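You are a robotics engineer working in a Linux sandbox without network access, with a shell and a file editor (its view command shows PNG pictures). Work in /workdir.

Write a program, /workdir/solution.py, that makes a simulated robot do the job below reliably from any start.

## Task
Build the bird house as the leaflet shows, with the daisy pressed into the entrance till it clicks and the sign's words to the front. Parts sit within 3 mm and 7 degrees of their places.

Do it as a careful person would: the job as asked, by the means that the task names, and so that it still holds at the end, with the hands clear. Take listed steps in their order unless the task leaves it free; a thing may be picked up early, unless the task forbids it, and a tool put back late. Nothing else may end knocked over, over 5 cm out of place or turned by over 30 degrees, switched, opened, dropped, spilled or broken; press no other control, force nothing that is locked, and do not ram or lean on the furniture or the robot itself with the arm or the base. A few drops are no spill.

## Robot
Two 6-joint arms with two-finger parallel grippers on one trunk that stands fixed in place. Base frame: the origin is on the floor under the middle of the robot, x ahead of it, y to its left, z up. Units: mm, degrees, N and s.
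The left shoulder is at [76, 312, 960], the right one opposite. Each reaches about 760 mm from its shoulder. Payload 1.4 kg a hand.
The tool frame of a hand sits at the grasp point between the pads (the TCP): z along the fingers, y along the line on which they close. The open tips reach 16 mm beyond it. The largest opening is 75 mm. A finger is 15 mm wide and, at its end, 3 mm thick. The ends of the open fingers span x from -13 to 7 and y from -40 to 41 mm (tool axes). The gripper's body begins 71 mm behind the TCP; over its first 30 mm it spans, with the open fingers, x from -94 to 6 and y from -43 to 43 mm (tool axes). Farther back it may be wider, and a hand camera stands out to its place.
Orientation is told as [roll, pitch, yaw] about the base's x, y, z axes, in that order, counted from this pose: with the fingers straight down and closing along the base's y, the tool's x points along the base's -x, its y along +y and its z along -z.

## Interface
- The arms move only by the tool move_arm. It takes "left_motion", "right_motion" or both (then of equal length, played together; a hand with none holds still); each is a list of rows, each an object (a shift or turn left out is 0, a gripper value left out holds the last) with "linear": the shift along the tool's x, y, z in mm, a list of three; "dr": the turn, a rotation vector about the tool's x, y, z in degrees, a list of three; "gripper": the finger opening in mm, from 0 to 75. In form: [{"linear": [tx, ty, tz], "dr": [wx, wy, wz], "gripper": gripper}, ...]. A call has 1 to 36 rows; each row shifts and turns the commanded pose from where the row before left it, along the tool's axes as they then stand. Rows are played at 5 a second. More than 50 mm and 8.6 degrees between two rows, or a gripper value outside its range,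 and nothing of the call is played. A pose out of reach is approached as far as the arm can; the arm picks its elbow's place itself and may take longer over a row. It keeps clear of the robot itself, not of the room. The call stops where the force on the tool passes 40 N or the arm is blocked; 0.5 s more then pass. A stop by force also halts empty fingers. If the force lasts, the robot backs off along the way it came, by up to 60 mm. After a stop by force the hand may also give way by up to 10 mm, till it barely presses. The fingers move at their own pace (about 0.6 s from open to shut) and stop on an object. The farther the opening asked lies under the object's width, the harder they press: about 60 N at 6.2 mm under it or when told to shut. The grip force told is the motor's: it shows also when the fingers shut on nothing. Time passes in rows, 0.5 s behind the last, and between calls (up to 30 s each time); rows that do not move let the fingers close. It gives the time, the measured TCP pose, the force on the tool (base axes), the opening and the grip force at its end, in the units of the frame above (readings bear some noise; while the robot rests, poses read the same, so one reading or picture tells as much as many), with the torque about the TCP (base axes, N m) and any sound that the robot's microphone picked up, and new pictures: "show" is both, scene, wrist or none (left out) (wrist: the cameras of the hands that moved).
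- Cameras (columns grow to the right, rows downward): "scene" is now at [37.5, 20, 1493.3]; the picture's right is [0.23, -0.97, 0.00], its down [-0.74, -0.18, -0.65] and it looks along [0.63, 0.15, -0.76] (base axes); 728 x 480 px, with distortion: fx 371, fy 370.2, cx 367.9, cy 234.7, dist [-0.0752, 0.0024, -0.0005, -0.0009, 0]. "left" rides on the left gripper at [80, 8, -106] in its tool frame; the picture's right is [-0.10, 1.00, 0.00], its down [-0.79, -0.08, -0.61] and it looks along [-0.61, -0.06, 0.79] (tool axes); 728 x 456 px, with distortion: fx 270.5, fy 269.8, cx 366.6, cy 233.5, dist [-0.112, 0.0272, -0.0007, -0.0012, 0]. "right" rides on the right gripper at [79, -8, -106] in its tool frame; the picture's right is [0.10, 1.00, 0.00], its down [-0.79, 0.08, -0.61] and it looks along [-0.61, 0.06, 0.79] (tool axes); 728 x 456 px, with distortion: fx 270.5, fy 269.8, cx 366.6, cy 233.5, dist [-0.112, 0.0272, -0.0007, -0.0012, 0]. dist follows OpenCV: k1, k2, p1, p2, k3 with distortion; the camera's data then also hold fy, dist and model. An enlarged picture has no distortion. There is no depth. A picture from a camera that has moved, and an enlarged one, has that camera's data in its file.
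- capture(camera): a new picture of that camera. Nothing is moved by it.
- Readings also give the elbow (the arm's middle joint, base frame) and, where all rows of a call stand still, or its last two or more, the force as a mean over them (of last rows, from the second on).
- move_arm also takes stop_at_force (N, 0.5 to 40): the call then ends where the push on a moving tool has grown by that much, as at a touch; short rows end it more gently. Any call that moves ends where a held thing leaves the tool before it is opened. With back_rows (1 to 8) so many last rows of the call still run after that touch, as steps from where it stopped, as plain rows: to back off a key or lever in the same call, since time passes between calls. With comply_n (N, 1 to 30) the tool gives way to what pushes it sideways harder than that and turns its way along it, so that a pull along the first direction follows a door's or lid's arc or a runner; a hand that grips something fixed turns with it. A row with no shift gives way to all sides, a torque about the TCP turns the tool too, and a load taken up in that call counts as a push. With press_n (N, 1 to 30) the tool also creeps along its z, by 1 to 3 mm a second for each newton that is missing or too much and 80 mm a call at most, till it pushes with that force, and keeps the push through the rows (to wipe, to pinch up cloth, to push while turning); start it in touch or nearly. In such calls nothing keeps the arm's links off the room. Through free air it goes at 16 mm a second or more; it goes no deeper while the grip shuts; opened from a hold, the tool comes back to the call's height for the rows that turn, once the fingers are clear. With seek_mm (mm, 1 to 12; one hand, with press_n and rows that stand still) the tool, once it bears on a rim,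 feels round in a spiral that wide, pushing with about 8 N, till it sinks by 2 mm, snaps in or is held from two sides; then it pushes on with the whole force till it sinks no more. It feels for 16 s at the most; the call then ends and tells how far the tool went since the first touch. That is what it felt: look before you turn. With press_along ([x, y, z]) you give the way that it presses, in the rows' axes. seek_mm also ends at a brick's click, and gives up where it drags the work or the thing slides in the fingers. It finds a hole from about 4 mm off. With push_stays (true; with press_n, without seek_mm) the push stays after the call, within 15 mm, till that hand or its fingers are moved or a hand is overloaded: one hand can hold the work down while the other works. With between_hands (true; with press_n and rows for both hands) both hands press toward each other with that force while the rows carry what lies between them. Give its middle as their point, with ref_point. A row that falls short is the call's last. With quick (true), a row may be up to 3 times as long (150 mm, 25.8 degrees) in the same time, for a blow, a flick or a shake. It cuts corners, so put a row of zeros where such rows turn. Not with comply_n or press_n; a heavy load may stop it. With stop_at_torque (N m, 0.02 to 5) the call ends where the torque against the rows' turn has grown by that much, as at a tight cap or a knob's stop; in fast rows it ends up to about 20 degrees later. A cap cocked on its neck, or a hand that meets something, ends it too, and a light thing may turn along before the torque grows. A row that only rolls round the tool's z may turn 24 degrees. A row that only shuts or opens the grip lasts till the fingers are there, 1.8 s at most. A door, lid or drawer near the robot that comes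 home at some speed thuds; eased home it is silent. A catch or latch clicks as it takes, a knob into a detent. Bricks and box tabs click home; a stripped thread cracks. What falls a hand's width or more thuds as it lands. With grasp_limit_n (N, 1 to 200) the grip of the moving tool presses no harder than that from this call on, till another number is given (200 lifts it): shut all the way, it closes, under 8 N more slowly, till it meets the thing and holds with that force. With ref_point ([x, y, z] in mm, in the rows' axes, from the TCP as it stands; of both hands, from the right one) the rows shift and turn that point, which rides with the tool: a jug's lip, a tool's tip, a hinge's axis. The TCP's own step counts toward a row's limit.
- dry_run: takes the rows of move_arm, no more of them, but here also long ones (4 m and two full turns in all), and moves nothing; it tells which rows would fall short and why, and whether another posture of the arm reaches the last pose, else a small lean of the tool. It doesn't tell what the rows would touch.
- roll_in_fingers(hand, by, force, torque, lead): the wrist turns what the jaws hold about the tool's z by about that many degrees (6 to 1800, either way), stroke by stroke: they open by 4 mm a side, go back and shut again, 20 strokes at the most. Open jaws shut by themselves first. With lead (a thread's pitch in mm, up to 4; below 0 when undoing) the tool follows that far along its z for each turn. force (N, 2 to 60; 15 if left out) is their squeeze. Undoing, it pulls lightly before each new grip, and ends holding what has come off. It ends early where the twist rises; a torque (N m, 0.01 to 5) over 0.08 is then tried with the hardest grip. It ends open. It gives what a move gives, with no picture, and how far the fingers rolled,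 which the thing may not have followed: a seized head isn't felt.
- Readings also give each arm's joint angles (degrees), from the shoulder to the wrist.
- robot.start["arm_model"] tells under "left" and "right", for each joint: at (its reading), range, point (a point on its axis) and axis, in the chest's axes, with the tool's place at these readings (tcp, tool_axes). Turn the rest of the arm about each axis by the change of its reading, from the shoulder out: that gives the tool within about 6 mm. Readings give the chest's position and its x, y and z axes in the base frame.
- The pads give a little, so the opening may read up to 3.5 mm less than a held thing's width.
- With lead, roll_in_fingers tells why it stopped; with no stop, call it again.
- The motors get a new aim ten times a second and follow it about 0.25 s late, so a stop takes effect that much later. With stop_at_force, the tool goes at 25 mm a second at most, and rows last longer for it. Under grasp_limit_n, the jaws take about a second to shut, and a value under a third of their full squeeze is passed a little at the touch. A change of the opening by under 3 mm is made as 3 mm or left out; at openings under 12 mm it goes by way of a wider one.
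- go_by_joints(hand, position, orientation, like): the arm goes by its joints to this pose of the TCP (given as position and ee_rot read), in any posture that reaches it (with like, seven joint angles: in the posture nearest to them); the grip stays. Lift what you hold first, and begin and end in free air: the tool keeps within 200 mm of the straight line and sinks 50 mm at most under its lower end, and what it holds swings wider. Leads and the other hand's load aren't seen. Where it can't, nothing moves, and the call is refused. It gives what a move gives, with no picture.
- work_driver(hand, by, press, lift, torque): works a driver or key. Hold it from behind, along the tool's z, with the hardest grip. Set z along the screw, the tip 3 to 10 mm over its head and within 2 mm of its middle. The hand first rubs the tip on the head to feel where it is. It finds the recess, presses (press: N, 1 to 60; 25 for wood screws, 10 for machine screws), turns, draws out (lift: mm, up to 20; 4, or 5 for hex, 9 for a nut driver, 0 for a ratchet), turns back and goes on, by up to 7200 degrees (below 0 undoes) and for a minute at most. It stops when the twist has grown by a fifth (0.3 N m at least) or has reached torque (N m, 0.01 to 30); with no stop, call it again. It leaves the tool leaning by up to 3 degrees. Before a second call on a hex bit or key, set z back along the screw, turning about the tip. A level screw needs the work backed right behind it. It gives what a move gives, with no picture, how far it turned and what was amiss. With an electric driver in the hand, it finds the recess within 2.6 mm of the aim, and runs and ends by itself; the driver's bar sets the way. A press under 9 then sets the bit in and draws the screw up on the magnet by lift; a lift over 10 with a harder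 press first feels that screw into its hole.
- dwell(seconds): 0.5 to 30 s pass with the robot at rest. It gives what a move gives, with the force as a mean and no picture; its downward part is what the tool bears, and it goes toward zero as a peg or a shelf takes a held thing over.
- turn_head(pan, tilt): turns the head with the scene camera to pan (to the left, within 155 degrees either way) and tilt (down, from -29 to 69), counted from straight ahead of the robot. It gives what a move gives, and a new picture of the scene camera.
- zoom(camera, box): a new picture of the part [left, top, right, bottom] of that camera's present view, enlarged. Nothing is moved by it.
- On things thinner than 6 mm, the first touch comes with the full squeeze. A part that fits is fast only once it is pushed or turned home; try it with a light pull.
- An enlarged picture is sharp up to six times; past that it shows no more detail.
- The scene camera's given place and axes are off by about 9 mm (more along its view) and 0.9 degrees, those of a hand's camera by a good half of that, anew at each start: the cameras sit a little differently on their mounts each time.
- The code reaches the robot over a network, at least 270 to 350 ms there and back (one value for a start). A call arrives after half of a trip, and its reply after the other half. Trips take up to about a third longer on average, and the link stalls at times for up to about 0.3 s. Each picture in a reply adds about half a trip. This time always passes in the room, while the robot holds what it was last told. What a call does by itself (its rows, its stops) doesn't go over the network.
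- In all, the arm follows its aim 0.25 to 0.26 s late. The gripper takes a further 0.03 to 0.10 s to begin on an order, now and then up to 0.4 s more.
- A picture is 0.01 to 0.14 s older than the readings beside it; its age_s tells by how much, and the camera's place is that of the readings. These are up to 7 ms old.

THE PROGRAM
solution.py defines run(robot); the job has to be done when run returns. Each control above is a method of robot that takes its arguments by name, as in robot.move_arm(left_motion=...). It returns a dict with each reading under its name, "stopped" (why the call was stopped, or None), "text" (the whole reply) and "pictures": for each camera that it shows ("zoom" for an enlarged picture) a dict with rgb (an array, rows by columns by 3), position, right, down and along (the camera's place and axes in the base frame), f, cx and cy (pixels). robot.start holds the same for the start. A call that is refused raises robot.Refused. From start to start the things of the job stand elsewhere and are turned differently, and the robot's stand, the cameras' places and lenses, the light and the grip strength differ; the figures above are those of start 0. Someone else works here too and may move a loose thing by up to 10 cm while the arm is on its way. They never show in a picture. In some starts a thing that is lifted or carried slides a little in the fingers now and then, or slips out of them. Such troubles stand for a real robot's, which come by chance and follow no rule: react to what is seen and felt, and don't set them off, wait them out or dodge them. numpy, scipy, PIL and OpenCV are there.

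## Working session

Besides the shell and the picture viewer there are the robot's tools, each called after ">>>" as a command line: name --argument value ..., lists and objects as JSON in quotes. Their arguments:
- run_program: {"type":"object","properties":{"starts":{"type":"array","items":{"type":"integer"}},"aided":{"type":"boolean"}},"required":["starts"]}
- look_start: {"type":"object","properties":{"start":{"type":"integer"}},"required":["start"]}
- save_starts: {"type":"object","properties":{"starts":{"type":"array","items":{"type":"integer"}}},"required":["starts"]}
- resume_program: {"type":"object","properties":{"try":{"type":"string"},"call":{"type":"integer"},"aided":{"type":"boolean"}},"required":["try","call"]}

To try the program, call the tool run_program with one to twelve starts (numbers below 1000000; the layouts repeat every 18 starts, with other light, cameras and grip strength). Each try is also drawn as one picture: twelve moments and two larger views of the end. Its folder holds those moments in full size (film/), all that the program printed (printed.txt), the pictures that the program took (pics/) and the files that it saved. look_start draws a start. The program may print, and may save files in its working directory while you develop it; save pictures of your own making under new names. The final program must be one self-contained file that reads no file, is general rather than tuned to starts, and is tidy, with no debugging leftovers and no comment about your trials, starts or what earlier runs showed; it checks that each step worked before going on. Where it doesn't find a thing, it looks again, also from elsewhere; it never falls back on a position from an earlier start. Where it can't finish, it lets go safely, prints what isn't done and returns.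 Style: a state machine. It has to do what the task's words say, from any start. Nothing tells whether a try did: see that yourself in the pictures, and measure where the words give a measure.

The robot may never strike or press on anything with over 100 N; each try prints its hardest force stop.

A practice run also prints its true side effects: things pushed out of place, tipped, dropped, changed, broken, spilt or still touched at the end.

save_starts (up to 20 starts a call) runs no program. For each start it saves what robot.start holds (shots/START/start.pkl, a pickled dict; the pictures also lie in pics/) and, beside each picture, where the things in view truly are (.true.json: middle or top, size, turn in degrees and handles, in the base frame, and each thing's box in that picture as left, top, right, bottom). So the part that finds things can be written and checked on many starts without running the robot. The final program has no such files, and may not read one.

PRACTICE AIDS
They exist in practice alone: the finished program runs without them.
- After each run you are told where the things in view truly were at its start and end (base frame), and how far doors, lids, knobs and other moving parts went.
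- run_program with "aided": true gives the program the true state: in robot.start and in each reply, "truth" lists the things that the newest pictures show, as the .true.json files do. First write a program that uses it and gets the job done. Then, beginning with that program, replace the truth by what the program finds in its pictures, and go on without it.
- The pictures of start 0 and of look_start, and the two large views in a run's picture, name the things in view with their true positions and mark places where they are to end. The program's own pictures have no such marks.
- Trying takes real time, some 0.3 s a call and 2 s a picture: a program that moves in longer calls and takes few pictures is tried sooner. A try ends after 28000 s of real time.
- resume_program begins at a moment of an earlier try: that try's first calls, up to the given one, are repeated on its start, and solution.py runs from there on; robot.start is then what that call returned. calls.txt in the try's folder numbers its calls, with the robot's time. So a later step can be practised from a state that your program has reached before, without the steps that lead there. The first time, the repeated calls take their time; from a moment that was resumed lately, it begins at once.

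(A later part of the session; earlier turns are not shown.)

```bash
cd /workdir && cat src/c_parts.py src/d_arm.py
```

```text
# ---------------------------------------------------------------- the kit
# Each part has x to its right and y to its back, and its origin where it bears on what carries it.

def mirrored(half):
    """A whole outline from its right half, which is listed from the bottom up."""
    return list(half) + [(-x, z) for x, z in half[::-1] if x]


def peg(width, thick, length, taper=0.8):
    return slab(mirrored([(width / 2 - taper, -length), (width / 2, 2.5 - length), (width / 2, 0)]), thick)


def on_faces(outline, thick):
    return [mark(outline, side * thick / 2, UPRIGHT) for side in (-1, 1)]


POST_HOLES = [(42, 64), (-42, 64), (42, -20), (-42, -20)]
PLATE = Shape([block(200, 160, -16, 0)],
              [mark(rectangle(13, 13, x, y), 0) for x, y in POST_HOLES]
              + [mark(rectangle(41, 5, x, -68), 0) for x in (-60, 60)] + [mark(rectangle(9, 5, -73.5, -46), 0)]
              + [mark(oval(24, 13, x, y, 20), 0) for x, y in ((2, -38), (-2, -54), (2, -70))])

POST_SIDE = np.array([(10, -10, 0), (10, -2.6, 0), (5.7, -2.6, 0), (5.7, 2.6, 0), (10, 2.6, 0)])
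POST = Shape([Prism(np.concatenate([apply(turn(Z * 90 * k), POST_SIDE)[:, :2] for k in range(4)]), 0, 100),
              peg(12, 12, 11)], (), 2.5)
WALL = Shape([slab(mirrored([(34, 0), (35.5, 3), (35.5, 97), (34, 100)]), 4)], (), 2.5)
GABLE_OUTLINE = mirrored([(34, 0), (35.5, 3), (35.5, 119), (0, 154)])
GABLE = Shape([slab(GABLE_OUTLINE, 4)], (), 2.5)
ENTRANCE_HEIGHT = 84
ENTRANCE = Shape([slab(GABLE_OUTLINE, 4)],
                 [ring for size in (25, 28, 39) for ring in on_faces(oval(size, size, 0, ENTRANCE_HEIGHT), 4)], 2.5)
PICKET = np.array(mirrored([(5, 0), (5, 33), (0, 40)]))
FENCE = Shape([slab(PICKET + (x, 0), 5) for x in (-24, -8, 8, 24)]
              + [block(64, 4, low, low + 7) for low in (0, 20)] + [peg(40, 4, 11)], (), 1.5)
SIGN = Shape([peg(8, 4, 11.5), block(15, 11, 0, 4), block(12, 4, 4, 46), slab(oval(48, 32, 0, 60), 6)], (), 1.5)
BIRD = Shape([peg(6, 6, 11.5, 0.5), Prism(oval(12, 12, corners=16), 0, 3.6), slab(oval(30, 21, 0, 14), 14),
              slab(oval(14, 14, 12, 26.5), 12), slab([(18.5, 23.7), (25.5, 25.7), (18.5, 28.3)], 5),
              slab([(-13.5, 14.5), (-8.5, 21.5), (-22.5, 31.5), (-27.3, 24.5)], 6)], (), 1.2)
PETAL = oval(16, 12, 19, 0, 16)
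DAISY = Shape([Prism(oval(24, 24), -9, 0), Prism(oval(30, 30), 0, 15)]
              + [Prism(PETAL, 1, 4, turn(Z * 45 * k)) for k in range(8)], [mark(oval(17, 17), 15)], 1.5)
ROOF_SLOPE = [(0, 0), (66, -66), (69.5, -62.5), (3.5, 3.5)]
ROOF = Shape([slab(ROOF_SLOPE, 122), slab([(-x, z) for x, z in ROOF_SLOPE[::-1]], 122), block(14, 122, 2, 26),
              block(14, 78, -22, -10)], [mark(rectangle(7, 7), 26)])

BOARD = Shape([block(280, 300, -6, 0)], (), 6)
TABLE_TOP, BOARD_TOP, PLATE_TOP = 750.0, 756.0, 766.0

# Colours, as the two contrasts of View.tones less those of the table.
LAWN, BROWN, GREEN, WHITE = (0.47, 0.17), (-0.39, 0.32), (0.2, 0.14), (0.03, -0.09)
PINK, BLUE, YELLOW = (-0.3, 0.0), (0.6, -0.5), (-0.22, 0.8)

Grasp = collections.namedtuple("Grasp", "hand width tilt cost")


def grasps(point, closing, width, depth=6.0, cost=0.0, turns=(0, 180)):
    """Ways for the hand to hold a point of a part, at many tilts; closing is the heading of the closing line."""
    return [Grasp(tool_pose(point, closing - 90 + flip, tilt) @ shift(0, 0, -depth), width, tilt, cost)
            for flip in turns for tilt in range(-120, 121, 10)]


def tip_grasps(point, width, thick, cost, turns=(0, 180)):
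    """Ways to hold a part across its width with the fingers' corners alone, as it lies on one of its faces."""
    found = []
    for flip, side, slant in itertools.product(turns, (-1, 1), range(-50, 51, 10)):
        tilt = side * (90 - slant)
        corner = (side * np.clip(slant / 3, -6, 6), 0, 16)
        low = apply(standing(*point, flip - 90), (side * (thick / 2 - 1.7), 0, 0))
        found.append(Grasp(tool_pose(low, flip - 90, tilt) @ shift(-np.array(corner)), width, tilt, cost))
    return found


def hull(*solids):
    return Shape(solids, (), 9)


def lying(height, middle, sides=(90, -90)):
    """A part's poses on its faces, about the point of the table under its middle."""
    return [shift(0, 0, height) @ turn(X * side) @ shift(0, 0, -middle) for side in sides]


class Kind:
    """A kind of part.

    shape, solid: its look and its rough solid; patch: the part of it that has the colour. twins: in how many turns about its z it is the same.
    rests: its poses on a flat top. mouth: its points that first meet its place, sink mm before it is home.
    slack: how far these may be off in x and y. wobble: how far it may sit off its place (mm and degrees).
    tilt: the hand's tilt that suits it best.
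    """

    def __init__(self, name, shape, solid, colour, twins, rests, mouth, sink, slack, wobble, holds, tilt=25,
                 patch=None):
        self.name, self.shape, self.solid, self.colour, self.rests = name, shape, solid, colour, rests
        self.mouth, self.sink, self.slack, self.wobble = np.array(mouth, float), sink, np.array(slack), wobble
        self.twins = [turn(Z * 360 * k / twins) for k in range(twins)]
        self.grasps = sorted((g._replace(cost=g.cost + (abs(g.tilt - tilt) / 30) ** 1.5) for g in holds),
                             key=lambda g: g.cost)
        self.balls = np.c_[solid.points, np.zeros(len(solid.points))]
        self.patch = solid if patch is None else hull(*shape.solids[patch])


PEG_WOBBLE, PANEL_WOBBLE = (0.5, 0.5, 0.5, 1, 1, 3), (0.8, 0.6, 0.5, 1, 0.8, 1)
PANEL_MOUTH = [(-34, 0, 0), (34, 0, 0)]
GABLE_SOLID = hull(slab(mirrored([(35.5, 0), (35.5, 119), (0, 154)]), 4))


def gable_grasps(turns):
    return (grasps((0, 0, 126), 90, 4, turns=turns) + grasps((0, 0, 112), 90, 4, 6, 0.2, turns)
            + grasps((0, 0, 112), 0, 71, 9, 1.5, turns) + tip_grasps((0, 0, 112), 71, 4, 4, turns))


A_POST = Kind("post", POST, hull(block(20, 20, 0, 100), block(12, 12, -11, 0)), WHITE, 4,
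              lying(10, 50, (90,)) + [shift(0, 0, 11)], [(0, 0, -11)], 11, (0.5, 0.5), PEG_WOBBLE,
              grasps((0, 0, 80), 90, 20, 3, turns=(0,)) + grasps((0, 0, 80), 90, 20, 11, 2, (0,)))
A_WALL = Kind("side wall", WALL, hull(block(71, 4, 0, 100)), GREEN, 2,
              lying(2, 50, (90,)), PANEL_MOUTH, 100, (1.3, 0.45), PANEL_WOBBLE,
              grasps((0, 0, 82), 90, 4, turns=(0,)) + grasps((0, 0, 89), 90, 4, 6, 0.4, (0,))
              + grasps((-12, 0, 87), 90, 4, 6, 0.8) + tip_grasps((0, 0, 85), 71, 4, 4, (0,)))
A_GABLE = Kind("plain gable", GABLE, GABLE_SOLID, GREEN, 2,
               lying(2, 70, (90,)), PANEL_MOUTH, 100, (1.3, 0.45), PANEL_WOBBLE, gable_grasps((0,)))
AN_ENTRANCE = Kind("entrance gable", ENTRANCE, GABLE_SOLID, GREEN, 1,
                   lying(2, 70), PANEL_MOUTH, 100, (1.3, 0.45), PANEL_WOBBLE, gable_grasps((0, 180)))
A_DAISY = Kind("daisy", DAISY, hull(Prism(oval(24, 24, corners=8), -9, 0), Prism(oval(55, 55, corners=12), 1, 4),
                                    Prism(oval(30, 30, corners=24), 0, 15)), YELLOW, 8,
               [shift(0, 0, 9), shift(0, 0, 15) @ turn(X * 180)], [(0, 0, -9)], 9, (0.5, 0.5), PEG_WOBBLE,
               [g for closing in (0, 15, 30) for g in grasps((0, 0, 11.5), closing, 30, 12, turns=(0,))], 0,
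               slice(1, 2))
A_SIGN = Kind("sign", SIGN, hull(block(8, 4, -11.5, 0), block(15, 11, 0, 4), block(12, 4, 4, 46),
                                 slab(oval(48, 32, 0, 60, 12), 6)), PINK, 1,
              lying(4.3, 35), [(0, 0, -11.5)], 11.5, (0.7, 0.4), PEG_WOBBLE,
              grasps((0, 0, 60), 90, 6) + grasps((0, 0, 60), 0, 48, 5, 0.5) + tip_grasps((0, 0, 60), 48, 6, 4),
              patch=slice(3, 4))
A_FENCE = Kind("fence", FENCE, hull(block(64, 5, 0, 27), block(58, 5, 27, 40), block(40, 4, -11, 0)), WHITE, 2,
               lying(2.5, 15, (90,)), [(-19, 0, -11), (19, 0, -11)], 11, (0.7, 0.4), (0.5, 0.5, 0.5, 2, 0.5, 1),
               grasps((0, 0, 24), 90, 5, turns=(0,)) + grasps((0, 0, 22), 0, 64, 5, 0.6, (0,))
               + [g for x in (12, 22) for g in grasps((x, 0, 26), 90, 5, 8, x / 40)]
               + tip_grasps((0, 0, 23.5), 64, 5, 4, (0,)))
A_ROOF = Kind("roof", ROOF, hull(*ROOF.solids), WHITE, 2,
              [shift(0, 0, 66)], [(0, -39, -22), (0, 39, -22)], 22, (2.0, 0.7), (1, 1, 1, 1.5, 2, 1.5),
              grasps((0, 0, 13), 0, 14, 11, turns=(0,)))
A_BIRD = Kind("bird", BIRD, hull(block(6, 6, -11.5, 0), block(12, 12, 0, 4), slab(oval(30, 21, 0, 14, 8), 14),
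                                 block(14, 12, 20, 33.5, 12), block(52, 6, 22, 30, -1)), BLUE, 1,
              [shift(0, 0, 11.5)] + lying(7, 14), [(0, 0, -11.5)], 11.5, (0.5, 0.45), (0.5, 0.5, 0.5, 2, 2, 4),
              grasps((0, 0, 15), 90, 14, 8) + grasps((-0.9, 0, 25), 0, 52.8, 7, 1.0)
              + tip_grasps((-0.9, 0, 25), 52.8, 14, 2), patch=slice(2, 6))

# The leaflet's steps: each part, its place on the plate, and the earlier steps whose parts guide it there.
Step = collections.namedtuple("Step", "kind slot guides")
STEPS = [Step(A_POST, shift(x, y, 0), ()) for x, y in POST_HOLES] + [
    Step(A_WALL, standing(42, 22, 0, 90), (2, 0)), Step(A_WALL, standing(-42, 22, 0, 90), (3, 1)),
    Step(A_GABLE, shift(0, 64, 0), (1, 0)), Step(AN_ENTRANCE, shift(0, -20, 0), (3, 2)),
    Step(A_DAISY, shift(0, -22, ENTRANCE_HEIGHT) @ UPRIGHT, (7,)), Step(A_SIGN, shift(-73.5, -46, 0), ()),
    Step(A_FENCE, shift(-60, -68, 0), ()), Step(A_FENCE, shift(60, -68, 0), ()),
    Step(A_ROOF, shift(0, 22, 154), (7, 6)), Step(A_BIRD, shift(0, 22, 180), (12,))]

# The holders on the two boards: the part that each carries, its place, and its width, depth and height.
HOLDERS = {"left": [(A_POST, (x, -110, 12), (24, 24, 12)) for x in (105, 35, -35, -105)]
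           + [(A_WALL, (x, -20, 0), (84, 16, 20)) for x in (65, -65)]
           + [(A_GABLE, (-65, 90, 0), (84, 16, 20)), (AN_ENTRANCE, (65, 90, 0), (84, 16, 20))],
           "right": [(A_SIGN, (95, -30, 12), (20, 16, 12)), (A_BIRD, (100, 85, 12), (18, 18, 12))]
           + [(A_FENCE, (x, -110, 12), (52, 16, 12)) for x in (-85, 15)]}
BOARDS = {side: Shape(BOARD.solids + [block(w, d, 0, h, x, y) for _, (x, y, _), (w, d, h) in holders], (), 5)
          for side, holders in HOLDERS.items()}


# ---------------------------------------------------------------- arms

JOINTS = [0, 1, 3, 4, 5, 6]


class Chain:
    """The joints of one arm."""

    def __init__(self, model, chest):
        self.rest = np.array(model["at"])[JOINTS]
        self.range = np.array(model["range"])[JOINTS]
        self.points = np.array(model["point"])[JOINTS] + chest
        self.axes = unit(np.array(model["axis"])[JOINTS])
        self.tool = frame(Rotation.from_matrix(np.array(model["tool_axes"]).T).as_matrix(), model["tcp"] + chest)
        self.skews = np.array([np.cross(np.eye(3), axis) for axis in self.axes])
        self.squares = self.skews @ self.skews

    def forward(self, joints):
        """Tool poses, and the joints' points and axes, for rows of joint angles."""
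        angles = np.radians(joints - self.rest)[..., None, None]
        turns = np.eye(3) + np.sin(angles) * self.skews + (1 - np.cos(angles)) * self.squares
        links = np.tile(np.eye(4), (len(joints), 6, 1, 1))
        links[..., :3, :3] = turns
        links[..., :3, 3] = self.points - np.einsum("njab,jb->nja", turns, self.points)
        for k in range(1, 6):
            links[:, k] = links[:, k - 1] @ links[:, k]
        points = np.einsum("njab,jb->nja", links[..., :3, :3], self.points) + links[..., :3, 3]
        return links[:, 5] @ self.tool, points, np.einsum("njab,jb->nja", links[..., :3, :3], self.axes)

    def solve(self, poses):
        """Joint angles for tool poses, and how far each misses its pose."""
        poses = np.array(poses).reshape(-1, 4, 4)
        side = self.axes[0, 2]
        away = poses[:, :3, 3] - self.points[0]
        heading = np.degrees(np.arctan2(away[:, 1], away[:, 0]))
        twist = wrap(np.degrees(np.arctan2(-poses[:, 0, 1], poses[:, 1, 1])) - heading)
        joints = np.tile([0.0, 50.0, 75.0, 35.0, 90.0, 0.0], (len(poses), 1))
        joints[:, 0], joints[:, 5] = side * heading, -side * twist
        for _ in range(16):
            tools, points, axes = self.forward(joints)
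            miss = np.c_[poses[:, :3, 3] - tools[:, :3, 3],
                         200 * Rotation.from_matrix(poses[:, :3, :3] @ tools[:, :3, :3].swapaxes(1, 2)).as_rotvec()]
            if norm(miss).max() < 0.05:
                break
            slopes = np.concatenate([np.cross(axes, tools[:, None, :3, 3] - points), 200 * axes], 2)
            step = np.degrees(np.linalg.solve(slopes @ slopes.swapaxes(1, 2) + 40 * np.eye(6),
                                              slopes @ miss[..., None]))[..., 0]
            joints += step * np.minimum(1, 25 / (np.abs(step).max(1, keepdims=True) + 1e-9))
        return joints, norm(miss)

    def room(self, joints):
        room = np.minimum(joints - self.range[:, 0], self.range[:, 1] - joints).min(1)
        return np.minimum(room, (joints[:, 2] - 15) / 2)


SIDEWAYS = frame(np.array([Y, Z, X]).T)
FINGER_FACE = np.array([(0.6, 14.7), (2.55, 14.7), (7.7, -12.7), (22.15, -46.5), (0.6, -46.5)])
FINGER_MARKS = {side: Shape([], [mark(FINGER_FACE * (side, 1), 6.0, SIDEWAYS)], 1.0) for side in (-1, 1)}
FINGER_PROFILE = np.array([(-0.7, 17), (3.5, 17), (9, -12), (24.5, -47), (26, -62), (1, -62)])
FINGER_BLADE = np.array([(7, 17), (-7, 17), (-52, -33), (-88, -55), (-88, -62), (7, -62)])
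FINGERS = {side: Shape([Prism(FINGER_PROFILE * (side, 1), -6, 7, SIDEWAYS), slab(FINGER_BLADE, 4, 1.5 * side)], (), 50)
           for side in (-1, 1)}
PALM = Shape([block(102, 90, -90, -59, -43)], (), 50)


def finger_rim(points):
    return (points[:, 2] > -45) & ((np.abs(points[:, 1]) > 1) | (points[:, 2] > 14.6))


class Arm:
    """One arm with its hand and camera. It learns where the hand truly is from what that camera sees.

    The unknowns are six joint offsets, six joint gains, a shift of the shoulder and a shift and turn of the tool.
    """

    SPREAD = np.r_[1.3, 1, 1, 3, 3, 3, [0.5] * 6, 12, 12, 4, [2.5] * 3, [0.4] * 3]
    NOISE = np.r_[[0.9] * 3, [0.18] * 3]

    def __init__(self, link, name):
        start = link.robot.start
        self.link, self.name, self.side = link, name, 1 if name == "left" else -1
        self.chain = Chain(start["arm_model"][name], np.array(start["chest position"]))
        self.shoulder = self.chain.points[0]
        self.lens = View(start["pictures"][name])
        self.mount = inv(self.read) @ self.lens.pose
        self.errors, self.covariance = np.zeros(len(self.SPREAD)), np.diag(self.SPREAD ** 2)
        self.aim = self.read

    def reading(self, key):
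        return self.link.latest[f"{self.name}_{key}"]

    @property
    def read(self):
        angles = Rotation.from_euler("xyz", self.reading("ee_rot"), degrees=True)
        return frame(angles.as_matrix(), self.reading("position")) @ DOWN

    @property
    def joints(self):
        return np.array(self.reading("joint angles"))[JOINTS]

    @property
    def gap(self):
        return self.reading("finger_gap")

    @property
    def force(self):
        return np.array(self.reading("force"))

    @property
    def pose(self):
        return self.model(self.read, self.joints, self.errors)

    @property
    def lag(self):
        """Where the aim lies, seen from the hand."""
        return inv(self.read) @ self.aim

    def bent(self, joints, errors):
        return joints + errors[:6] + errors[6:12] * (joints - (0, 40, 70, 50, 90, 0)) / 50

    def model(self, read, joints, errors):
        plain, true = self.chain.forward(np.array([joints, self.bent(joints, errors)]))[0]
        return shift(errors[12:15]) @ true @ inv(plain) @ read @ nudge(errors[15:])

    def forward(self, joints):
        """True tool poses and joint places for rows of joint readings."""
        tools, points, _ = self.chain.forward(self.bent(joints, self.errors))
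        return shift(self.errors[12:15]) @ tools @ nudge(self.errors[15:]), points + self.errors[12:15]

    def solve(self, goals):
        """Joint readings for true poses, and for each the degrees left to the nearest end of a joint's way."""
        joints, miss = self.chain.solve(shift(-self.errors[12:15]) @ np.array(goals) @ inv(nudge(self.errors[15:])))
        joints = 2 * joints - self.bent(joints, self.errors)
        return joints, np.where(miss < 1, self.chain.room(joints), -20 - miss)

    def reads_for(self, goals):
        """The readings at which the hand is truly at the goals."""
        joints = self.solve(goals)[0]
        return [read @ inv(self.model(read, q, self.errors)) @ goal
                for goal, q, read in zip(goals, joints, self.chain.forward(joints)[0])]

    def learn(self, pose):
        """Takes in that the hand has been seen at this pose."""
        read, joints = self.read, self.joints
        for _ in range(2):
            guess = self.model(read, joints, self.errors)
            slopes = np.array([offset(guess, self.model(read, joints, self.errors + step)) / 0.1
                               for step in np.eye(len(self.errors)) * 0.1]).T
            spread = slopes @ self.covariance @ slopes.T + np.diag(2 * self.NOISE ** 2)
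            gain = self.covariance @ slopes.T @ np.linalg.inv(spread)
            self.errors = self.errors + gain @ offset(guess, pose)
            self.covariance = self.covariance - gain @ slopes @ self.covariance
        self.covariance += np.diag((0.02 * self.SPREAD) ** 2)

    def cover(self, pose=np.eye(4)):
        """What of the hand may hide things from its camera."""
        return [(FINGERS[s], pose @ shift(0, s * self.gap / 2, 0)) for s in (-1, 1)] + [(PALM, pose)]

    def picture(self, points=None, margin=12):
        """A picture, placed in the tool's frame; enlarged so that it holds the points (in that frame) if given."""
        if points is None:
            view = self.link.capture(self.name)
        else:
            view = self.link.enlarge(self.name, self.lens, apply(inv(self.mount), points), margin)
        view.pose = self.mount
        return view

    def calibrate(self):
        """Finds where the camera sits on the hand, from the outline of the fingers at two openings."""
        items, given = [], self.mount
        for opening in (20, 75):
            self.grip(opening)
            view = self.picture([(6, y, z) for y in (-45, 45) for z in (16, -30)])
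            items += [(view, FINGER_MARKS[s], lambda v, at=shift(0, s * self.gap / 2, 0):
                       given @ inv(nudge(v)) @ inv(given) @ at, (), finger_rim) for s in (-1, 1)]
        fit = Fit(items, [5, 5, 8, 0.4, 0.4, 0.4])
        fit.search(grid((11, 0.6), (11, 0.6), (18, 1.5), None, None, None), 2.4).refine((12, 8, 5, 3, 2, 2))
        if fit.support > 0.5:
            self.mount = given @ nudge(fit.value)
        return fit.support > 0.5

    def rows(self, reads, speed):
        """Rows that take the aim through poses, starting and ending gently."""
        poses = [self.aim] + list(reads)
        lengths = [max(norm(d[:3]) / speed, norm(d[3:]) / min(7.5, speed / 3.5), 1e-6)
                   for d in map(offset, poses[:-1], poses[1:])]
        counts = np.maximum(1, np.ceil(lengths)).astype(int)
        steps = []
        for k, count in enumerate(counts):
            marks = list(np.arange(1, count + 1) / count)
            if k == 0 and lengths[k] > 0.9:
                marks.insert(0, 0.35 / count)
            if k == len(counts) - 1 and lengths[k] > 0.9:
                marks.insert(-1, 1 - 0.3 / count)
            steps += [between(poses[k], poses[k + 1], share) for share in marks]
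        return steps

    def play(self, steps, opening=None, **options):
        """Takes the aim through these poses, one to a row. Tells whether nothing stopped it."""
        for first in range(0, len(steps), 36):
            part = steps[first:first + 36]
            rows = [{"linear": d[:3].tolist(), "dr": d[3:].tolist()} for d in map(offset, [self.aim] + part, part)]
            if opening is not None:
                rows[0]["gripper"] = float(opening)
            reply = self.link.call("move_arm", **{f"{self.name}_motion": rows}, **options)
            cut = reply["stopped"] is not None or "out of reach" in reply["text"]
            self.aim = self.read if cut else part[-1]
            if cut:
                return False
        return True

    def grip(self, opening, **options):
        self.play([self.aim], opening, **options)

    def go(self, *goals, speed=30, lag=np.eye(4), **options):
        """Moves through true poses, allowing for a lag."""
        return self.play(self.rows([read @ lag for read in self.reads_for(goals)], speed), **options)

    def settle(self, goal, within=1.0):
        """Corrects the aim until the hand is at the goal."""
        wanted = self.reads_for([goal])[0]
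        for _ in range(5):
            miss = offset(self.read, wanted)
            if norm(miss[:3]) < within and norm(miss[3:]) < within:
                return
            self.play(self.rows([self.aim @ nudge(miss * (1.0 if norm(miss[:3]) > 3 else 0.75))], 10))


class Link:
    """The line to the robot; it keeps the latest readings."""

    def __init__(self, robot):
        self.robot, self.latest = robot, dict(robot.start)

    def call(self, control, **arguments):
        reply = getattr(self.robot, control)(**arguments)
        if "left_position" in reply:
            self.latest = reply
        return reply

    def capture(self, camera):
        return View(self.call("capture", camera=camera)["pictures"][camera])

    def enlarge(self, camera, lens, points, margin):
        """An enlarged picture that holds the points, which are given in the camera's axes."""
        pixels = lens.pixels(np.asarray(points))
        size = np.array([lens.width, lens.height])
        low, high = (pixels.min(0) - margin).clip(0, size), (pixels.max(0) + margin).clip(0, size)
        half = size * max(((high - low) / size).max(), 1 / 6) / 2
        if half[0] > 0.42 * size[0]:
            return self.capture(camera)
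        middle = ((low + high) / 2).clip(half, size - half)
        box = [int(round(v)) for v in (*(middle - half), *(middle + half))]
        return View(self.call("zoom", camera=camera, box=box)["pictures"]["zoom"])
```

```bash
cd /workdir && cat src/e_plan.py src/f_scene.py
```

```text
# ---------------------------------------------------------------- planning clear moves

def finger_balls():
    """Small balls (x, y, z, radius) over both faces of the finger that closes from +y."""
    rows = []
    for z in (16, 12, 7, 1, -6, -14, -23, -33, -45, -57):
        back = np.interp(z, (-55, -33, 16), (-88, -52, -6))
        thick = np.interp(z, (-60, -46, -12, 16), (24, 22, 7.7, 2.5))
        margin = np.interp(z, (-50, 16), (3, 1))
        for x in np.linspace(back, 6, 3 + int((6 - back) / 14)):
            rows += [(x, 0, z, 1), (x, thick, z, margin)]
    return np.array(rows)


FINGER_BALLS = finger_balls()
BODY_BALLS = np.array([(x, y, z, 11) for x in np.linspace(-87, -1, 6) for y in np.linspace(-36, 36, 5)
                       for z in (-68, -94)]
                      + [(-44, 0, -120, 50), (-44, 0, -160, 55), (90, 0, -118, 28), (60, 0, -122, 16),
                         (30, 0, -125, 16)])
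TABLE = hull(block(2000, 2400, 700, TABLE_TOP, 800)), np.eye(4)
STAND = hull(block(340, 830, 600, 900)), np.eye(4)
SURROUNDINGS = [TABLE, STAND]
SCENERY = hull(Prism([(190, TABLE_TOP), (420, TABLE_TOP), (300, 1040)], -220, 230, UPRIGHT),
               block(220, 220, TABLE_TOP, 860, 130, -590), block(400, 900, TABLE_TOP, 1050, 540, -700))


def hand_balls(opening):
    finger = FINGER_BALLS + (0, opening / 2, 0, 0)
    return np.concatenate([finger, finger * (1, -1, 1, 1), BODY_BALLS])


def placed(balls, poses):
    """The balls at each of several poses."""
    poses = np.array(poses).reshape(-1, 4, 4)
    centres = balls[:, :3] @ poses[:, :3, :3].swapaxes(1, 2) + poses[:, None, :3, 3]
    return np.concatenate([centres, np.broadcast_to(balls[:, 3:], centres.shape[:2] + (1,))], 2)


def arm_balls(arm, joints, balls):
    """The hand's balls and those of the forearm, for rows of joint readings."""
    tools, points = arm.forward(np.reshape(joints, (-1, 6)))
    share = np.linspace(0, 1, 5)[:, None]
    forearm = points[:, 2:3] * (1 - share) + points[:, 3:4] * share
    return np.concatenate([placed(balls, tools), np.concatenate([forearm, np.full((len(tools), 5, 1), 52)], 2)], 1)


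class Room:
    """What stands in the way: shapes at their poses, and the balls of the other arm."""

    FAR = 36.0

    def __init__(self, things, balls=None):
        self.solids, self.balls = [(solid, inv(pose)) for shape, pose in things for solid in shape.solids], balls

    def gap(self, balls):
        """For each row of balls the least distance to anything."""
        flat = balls.reshape(-1, 4)
        gap = np.full(len(flat), self.FAR)
        reach = flat[:, 3:] + self.FAR
        for solid, back in self.solids:
            p = apply(solid.back @ back, flat[:, :3])
            near = (p + reach > (*solid.outline.min(0), solid.low)) & (p - reach < (*solid.outline.max(0), solid.high))
            near = np.flatnonzero(near.all(1))
            if len(near):
                gap[near] = np.minimum(gap[near], solid.depth(apply(back, flat[near, :3])) - flat[near, 3])
        if self.balls is not None:
            for ball in self.balls:
                gap = np.minimum(gap, norm(flat[:, :3] - ball[:3]) - flat[:, 3] - ball[3])
        return gap.reshape(balls.shape[:-1]).min(-1)


def route(arm, goal, room, balls, margin=14.0):
    """True poses that lead the hand clear to the goal, by way of raised postures where needed; or None."""
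    (end,), (slack,) = arm.solve([goal])
    if slack < 0:
        return None
    ends = np.array([arm.joints, end])
    end_gaps, end_places = room.gap(arm_balls(arm, ends, balls)), arm.forward(ends)[0][:, :3, 3]
    legs = {}

    def leg(a, b):
        if (a, b) not in legs:
            steps = int(np.abs(np.subtract(a, b) * (3, 3, 2, 1.5, 1.5, 1)).max() / 7) + 2
            joints = np.linspace(a, b, steps)
            away = norm(arm.forward(joints)[0][:, None, :3, 3] - end_places)
            needed = np.minimum(margin, (end_gaps - 1.5 + 0.15 * away).min(1))
            legs[a, b] = joints[1:] if (room.gap(arm_balls(arm, joints, balls)) >= needed).all() else None
        return legs[a, b]

    def raised(joints, lift, fold):
        joints = joints + (0, -lift - fold, fold, lift, 0, 0)
        return tuple(joints.clip(arm.chain.range[:, 0] + 5, arm.chain.range[:, 1] - 5) if lift else joints)

    lifts = [(0, 0)] + [(lift, fold) for lift in (4, 9, 15, 24, 35) for fold in (0, 18)]
    for first, second in sorted(itertools.product(lifts, lifts), key=np.sum):
        stations = [tuple(ends[0]), raised(ends[0], *first), raised(ends[1], *second), tuple(ends[1])]
        pairs = [(a, b) for a, b in zip(stations, stations[1:]) if a != b]
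        if all(leg(*pair) is not None for pair in pairs[::2] + pairs[1::2]):
            return [pose for pair in pairs for pose in arm.forward(leg(*pair))[0]][:-1] + [goal]
    return None


Way = collections.namedtuple("Way", "cost part back")
Plan = collections.namedtuple("Plan", "cost arm grasp pick place")
PICK_PLAY, PLACE_PLAY, RISE, HOVER = 14, 8, 35, 18


def opening_for(grasp, play):
    return min(75, grasp.width + play)


def backs(hand, length=45.0):
    """The shifts by which an open hand may leave a part: along its fingers, or more upward."""
    return [shift(unit(up * Z - hand[:3, 2]) * length) for up in (0, 1.5)]


@functools.cache
def usable_grasps(arm, kind):
    """The grasps at which the open hand is clear of the part itself and its camera sees the part's mouth."""
    own = Room([(kind.solid, np.eye(4))])
    return [g for g in kind.grasps if own.gap(placed(hand_balls(opening_for(g, PICK_PLAY)), g.hand))[0] > 0
            and arm.lens.inside(arm.lens.pixels(apply(inv(g.hand @ arm.mount), kind.mouth)), 14).all()]


def ways(arm, kind, chosen, pose, out, room, play, twins=None):
    """For each chosen grasp that works with the part at this pose, its best Way. The shift out frees the part."""
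    usable = usable_grasps(arm, kind)
    options = [(k, pose @ twin) for k in chosen for twin in twins or kind.twins
               if (pose @ twin @ usable[k].hand)[2, 2] < 0.1]
    if not options:
        return {}
    hands = np.array([part @ usable[k].hand for k, part in options])
    joints, slack = arm.solve(hands)
    clear = (slack > 3) & (room.gap(arm_balls(arm, joints, BODY_BALLS)) > 0.5)
    options, hands = list(itertools.compress(options, clear)), hands[clear]
    if not options:
        return {}
    stations = np.array([[hand, shift(out / 2) @ hand, shift(out) @ hand]
                         + [shift(back[:3, 3] * share) @ hand for back in backs(hand) for share in (0.3, 0.6, 1)]
                         for hand in hands])
    joints, slack = arm.solve(stations.reshape(-1, 4, 4))
    found = {}
    for (k, part), hand, joints, slack in zip(options, hands, joints.reshape(-1, 9, 6), slack.reshape(-1, 9)):
        if slack[:3].min() < 3:
            continue
        balls = arm_balls(arm, joints, hand_balls(opening_for(usable[k], play)))
        gap = room.gap(balls)
        gap[3:][Room([(kind.solid, part)]).gap(balls[3:]) <= 0] = 0
        for n, back in enumerate(backs(hand)):
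            used = [0, 1, 2, 3 + 3 * n, 4 + 3 * n, 5 + 3 * n]
            if slack[used].min() > 3 and gap[used].min() > 0.5:
                cost = 8 / slack[used].min() + 4 / (1 + gap[used].min()) + n * (-0.5 if usable[k].width > 66 else 0.1)
                if k not in found or cost < found[k].cost:
                    found[k] = Way(cost, part, back)
    return found


def way_out(kind, goal):
    return goal[:3, 2] * (kind.sink + HOVER)


def direct_plan(arms, kind, pose, out, goal, room):
    """The best way to take a part from its pose to its goal with one grasp; or None."""
    best = None
    for arm in arms:
        usable = usable_grasps(arm, kind)
        for first in range(0, len(usable), 16):
            if best and best.cost < usable[first].cost + 1:
                break
            picks = ways(arm, kind, range(len(usable))[first:first + 16], pose, out, room, PICK_PLAY)
            for k, place in ways(arm, kind, picks, goal, way_out(kind, goal), room, PLACE_PLAY).items():
                cost = usable[k].cost + picks[k].cost + place.cost
                if best is None or cost < best.cost:
                    best = Plan(cost, arm, usable[k], picks[k], place)
    return best


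def detour_plan(arms, kind, pose, out, goal, stops, room):
    """The first leg of a way to the goal on which the part is put down and taken anew, once or twice; or None.

    The stops are pairs of a pose for the part and what it costs. Gives the plan and its stop.
    """
    def all_ways(at, away, play):
        return {(arm, k): way for arm in arms for k, way in
                ways(arm, kind, range(len(usable_grasps(arm, kind))), at, away, room, play).items()}

    def best_leg(picks, places):
        legs = [Plan(usable_grasps(arm, kind)[k].cost + picks[arm, k].cost + places[arm, k].cost, arm,
                     usable_grasps(arm, kind)[k], picks[arm, k], places[arm, k]) for arm, k in picks.keys() & places]
        return min(legs, key=lambda leg: leg.cost, default=None)

    picks, places = all_ways(pose, out, PICK_PLAY), all_ways(goal, way_out(kind, goal), PLACE_PLAY)
    if not picks or not places:
        return None
    at_stops = [all_ways(stop, Z * RISE, PICK_PLAY) for stop, _ in stops]
    onward = [leg.cost + stop[1] if (leg := best_leg(found, places)) else np.inf for found, stop in zip(at_stops, stops)]
    if min(onward, default=np.inf) == np.inf or not any(best_leg(picks, f) for f, c in zip(at_stops, onward) if c < np.inf):
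        onward = [stop[1] + min([leg.cost + cost for other, cost in zip(at_stops, onward)
                                 if cost < np.inf and (leg := best_leg(found, other))], default=np.inf)
                  for found, stop in zip(at_stops, stops)]
    legs = [(leg._replace(cost=leg.cost + cost), stop[0]) for found, cost, stop in zip(at_stops, onward, stops)
            if cost < np.inf and (leg := best_leg(picks, found))]
    return min(legs, key=lambda leg: leg[0].cost, default=None)


# ---------------------------------------------------------------- what stands where

MAP_STEP, MAP_LEVEL = 3.0, 753.0
MAP_CORNER = np.array([130.0, -720.0])
MAP = np.stack(np.meshgrid(np.arange(MAP_CORNER[0], 860, MAP_STEP), np.arange(MAP_CORNER[1], 720, MAP_STEP),
                           [MAP_LEVEL]), -1)[:, :, 0]
BASES = {"plate": PLATE, **BOARDS}
SURE = 0.55


class Chart:
    """A view laid flat on the table, in which things are looked for by their colour and size."""

    def __init__(self, view):
        self.eye = view.pose[:3, 3]
        points = apply(inv(view.pose), MAP)
        pixels = view.pixels(points)
        self.shown = view.inside(pixels) & (points[..., 2] > 0.5 * norm(points))
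        self.tones = view.sample(view.tones(0.8), pixels)
        tones = self.tones[self.shown]
        self.table = np.median(tones[tones[:, 0] >= np.median(tones[:, 0])], 0)

    def likeness(self, colour):
        away = norm(self.tones[..., 1:] - self.table[1:] - colour) / (0.04 + 0.4 * norm(colour))
        return np.float32(np.exp(-away ** 2) * self.shown)

    def changes(self, other):
        return np.float32(np.clip(norm(cv2.GaussianBlur(self.tones - other.tones, (0, 0), 0.8)) / 0.05 - 1, 0, 1))

    def outlines(self, shape, pose):
        """The chart's polygons that a shape covers."""
        found = []
        for solid in shape.solids:
            rays = apply(pose, solid.edges()[:, 0]) - self.eye
            flat = self.eye[:2] + rays[:, :2] * ((MAP_LEVEL - self.eye[2]) / np.minimum(rays[:, 2:], -20))
            found.append(cv2.convexHull(np.float32((flat - MAP_CORNER) / MAP_STEP))[:, 0])
        return found

    def mask(self, things, size=MAP.shape[:2], corner=0):
        mask = np.zeros(size, np.float32)
        for shape, pose in things:
            for outline in self.outlines(shape, pose):
                cv2.fillConvexPoly(mask, np.int32((outline - corner) * 16), 1.0, shift=4)
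        return mask

    def likely(self, likeness, shape, poses, places=4):
        """Shifts each pose to where its shape covers most of the likeness. Gives the best ones, place by place."""
        found = []
        for pose in poses:
            points = np.concatenate(self.outlines(shape, pose))
            corner = np.floor(points.min(0)) - 5
            stamp = self.mask([(shape, pose)], np.int32(points.max(0) - corner + 6)[::-1], corner)
            rim = cv2.dilate(stamp, np.ones((7, 7))) - stamp
            scores = cv2.filter2D(likeness, -1, stamp / stamp.sum() - 0.7 * rim / rim.sum(), anchor=(0, 0),
                                  borderType=cv2.BORDER_CONSTANT)
            scale = MAP_STEP * (self.eye[2] - apply(pose, shape.middle)[2]) / (self.eye[2] - MAP_LEVEL)
            for _ in range(places):
                _, score, _, cell = cv2.minMaxLoc(scores)
                cv2.circle(scores, cell, 15, -1.0, -1)
                found.append((score, shift(*(cell - corner) * scale, 0) @ pose))
        groups = []
        for score, pose in sorted(found, key=lambda pair: -pair[0]):
            near = [g for g in groups if norm(apply(g[0], shape.middle) - apply(pose, shape.middle)) < 40]
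            if near:
                near[0].append(pose)
            elif score > 0.08 and len(groups) < places:
                groups.append([pose])
        return groups


class Part:
    """A part of the kit. Once built in, it has a step of the leaflet and a seat on the plate."""

    def __init__(self, kind):
        self.kind, self.pose, self.step, self.seat = kind, None, None, None
        self.held, self.last = False, None


Place = collections.namedtuple("Place", "base slot guides sink step")


class Scene:
    """The plate, the boards and the parts, as the head's camera shows them."""

    def __init__(self, link):
        self.link, self.bases, self.parts = link, {}, [Part(step.kind) for step in STEPS]
        self.mounting, self.view, self.chart = np.eye(4), None, None

    @property
    def middle(self):
        return (self.bases["left"][:3, 3] + self.bases["right"][:3, 3]) / 2

    def built(self, step):
        return next((part for part in self.parts if part.step == step), None)

    def pose_of(self, part, plate=None):
        return part.pose if part.step is None else (self.bases["plate"] if plate is None else plate) @ part.seat

    def standing(self, *but):
        return [part for part in self.parts if part not in but and not part.held and self.pose_of(part) is not None]

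    def cover(self, *but, plate=None):
        """What may hide things from a camera."""
        return ([(part.kind.shape, self.pose_of(part, plate)) for part in self.standing(*but)]
                + [(BASES[name], plate if name == "plate" and plate is not None else pose)
                   for name, pose in self.bases.items() if name not in but])

    def obstacles(self, *but):
        return (SURROUNDINGS + [(SCENERY, shift(*self.middle[:2], 0))]
                + [(BASES[name], pose) for name, pose in self.bases.items() if name not in but]
                + [(part.kind.solid, self.pose_of(part)) for part in self.standing(*but)])

    def ground(self, point):
        """The height of the top that lies under a point."""
        return max([TABLE_TOP] + [pose[2, 3] for name, pose in self.bases.items()
                                  if BASES[name].solids[0].holds(apply(inv(pose), [point])[:, :2])[0]])

    def close_view(self, shape, pose, margin=10):
        view = self.link.enlarge("scene", self.view, apply(inv(self.view.pose) @ pose, shape.points), margin)
        view.pose = self.view.pose
        return view

    def look(self, pan=0.0):
        self.view = View(self.link.call("turn_head", pan=pan, tilt=52)["pictures"]["scene"])
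        self.view.pose = self.view.pose @ self.mounting

    def survey(self):
        """Brings all places up to date; the arms have to be out of the way."""
        first, before = not self.bases, self.chart
        self.look()
        self.find_bases(Chart(self.view), 8.0 if first else 0.3)
        if first:
            self.level()
        self.chart = Chart(self.view)
        changes = None if first or before is None else self.chart.changes(before)
        for part in self.standing():
            if part.step is None and changes is not None:
                mask = self.chart.mask([(part.kind.solid, part.pose)])
                if (changes * mask).sum() > 0.1 * mask.sum():
                    self.confirm(part)
        self.find_in_holders()
        for part in self.parts:
            if self.pose_of(part) is None and not part.held:
                self.hunt(part, self.chart, changes, self.close_view)

    def find_bases(self, chart, height_spread):
        spread = (8, 8, height_spread, height_spread / 6, height_spread / 6, 5)
        for name in BASES:
            shape, cover = BASES[name], [(p.kind.shape, self.pose_of(p)) for p in self.standing()] + [STAND]
            for guesses in self.base_guesses(chart, name):
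                view = self.close_view(shape, guesses[0], 20) if name == "plate" else self.view
                best = locate([view], shape, guesses, spread, flat_span(12, 1.5, 6, 1.5), cover)
                if best.support > SURE:
                    self.bases[name] = standing(*best.pose[:2, 3], guesses[0][2, 3], yaw_of(best.pose))
                    break
            else:
                raise Trouble(f"the {name if name == 'plate' else name + ' board'} is not to be seen")

    def base_guesses(self, chart, name):
        if name in self.bases:
            yield [self.bases[name]]
        if name == "plate":
            poses = [standing(450, 0, PLATE_TOP, yaw) for yaw in range(0, 180, 6)]
            for group in chart.likely(chart.likeness(LAWN), PLATE, poses, 2):
                yield [group[0], group[0] @ turn(Z * 180)]
        else:
            side = 1 if name == "left" else -1
            likeness = chart.likeness(BROWN) * np.float32(side * (MAP[..., 1] - self.bases["plate"][1, 3]) > 0)
            poses = [standing(450, 300 * side, BOARD_TOP, yaw) for yaw in range(-120, -59, 3)]
            for group in chart.likely(likeness, BOARD, poses, 2):
                yield group[:1]

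    def level(self):
        """Corrects the camera's height and lean, so that the plate and the boards lie on the table."""
        names = list(self.bases)
        views = [self.close_view(BASES[name], self.bases[name]) for name in names]

        def tilted(v):
            return about(self.middle, nudge(np.r_[0, 0, v[:3], 0]))

        def moved(v, k):
            return self.bases[names[k]] @ standing(v[3 + 3 * k], v[4 + 3 * k], 0, v[5 + 3 * k])

        items = [(view, BASES[name], lambda v, k=k: tilted(v) @ moved(v, k), [STAND])
                 for k, name in enumerate(names) for view in (self.view, views[k])]
        fit = Fit(items[::2], [10, 1, 1] + [10, 10, 2] * 3).refine((10, 7, 5, 3))
        fit.items = Fit(items, fit.spread).items
        fit.refine((5, 3, 2, 2))
        pose = inv(tilted(fit.value)) @ self.view.pose
        self.bases = {name: moved(fit.value, k) for k, name in enumerate(names)}
        self.mounting, self.view.pose = self.mounting @ inv(self.view.pose) @ pose, pose

    def sight(self, part, view, guesses, lean=0.5):
        return locate([view], part.kind.shape, guesses, (5, 5, lean + 0.5, lean, lean, 8), flat_span(7, 1, 9, 3),
                      self.cover(part))

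    def confirm(self, part):
        seen = self.sight(part, self.close_view(part.kind.shape, part.pose), part.pose)
        part.last, part.pose = part.pose, seen.pose if seen.support > SURE else None

    def home(self):
        """Where the plate goes next: between the boards, and once it faces the robot, within easy reach."""
        near, far = (70, 80) if abs(wrap(yaw_of(self.bases["plate"]) + 90)) < 30 else (50, 40)
        x, y, _ = self.middle
        return standing(np.clip(430, x - near, x + far), y, PLATE_TOP, -90)

    def goal(self, place):
        return self.bases[place.base] @ place.slot

    def holders(self, kind):
        """The places of a kind's holders in which no part is known to be."""
        return [Place(side, shift(place), (), size[2] if kind.sink > 50 else kind.sink, None)
                for side in BOARDS for other, place, size in HOLDERS[side] if other is kind
                and all(norm(apply(self.bases[side], place) - self.pose_of(p)[:3, 3]) > 10 for p in self.standing())]

    def find_in_holders(self):
        guessed = []
        for part in self.parts:
            if self.pose_of(part) is None and not part.held:
                for place in self.holders(part.kind)[:1]:
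                    part.pose = self.goal(place)
                    guessed.append(part)
        for part in guessed:
            guesses = [part.pose @ turn(Z * yaw) for yaw in ((0, 90, 180, 270) if part.kind is A_BIRD else (0,))]
            best = self.sight(part, self.close_view(part.kind.shape, part.pose), guesses)
            part.pose = best.pose if best.support > SURE else None

    def hunt(self, part, chart, changes, close_view):
        """Looks for a part everywhere, in all the ways in which it can lie."""
        kind = part.kind
        side = "left" if any(holder[0] is kind for holder in HOLDERS["left"]) else "right"
        near = self.bases[side][:2, 3] if part.last is None else part.last[:2, 3]
        poses = [standing(*near, MAP_LEVEL, yaw) @ rest for rest in kind.rests
                 for yaw in range(0, 360 // len(kind.twins) if abs(rest[2, 2]) > 0.9 else 360, 15)]
        free = 1 - chart.mask([(p.kind.solid, self.pose_of(p)) for p in self.standing()])
        free *= np.abs(MAP[..., 1] - self.middle[1]) < 580
        likeness = chart.likeness(kind.colour) * free
        for likeness in ([] if changes is None else [(likeness + 0.3 * free) * changes]) + [likeness]:
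            for group in chart.likely(likeness, kind.patch, poses):
                middle = apply(group[0], kind.shape.middle)
                lift = self.ground(middle) - MAP_LEVEL
                raised = shift((chart.eye - middle) * lift / (chart.eye - middle)[2])
                view = close_view(kind.shape, raised @ group[0], 14)
                best = self.sight(part, view, raised @ np.array(group[:48]), 2)
                if best.support > SURE:
                    part.pose = best.pose
                    return
```

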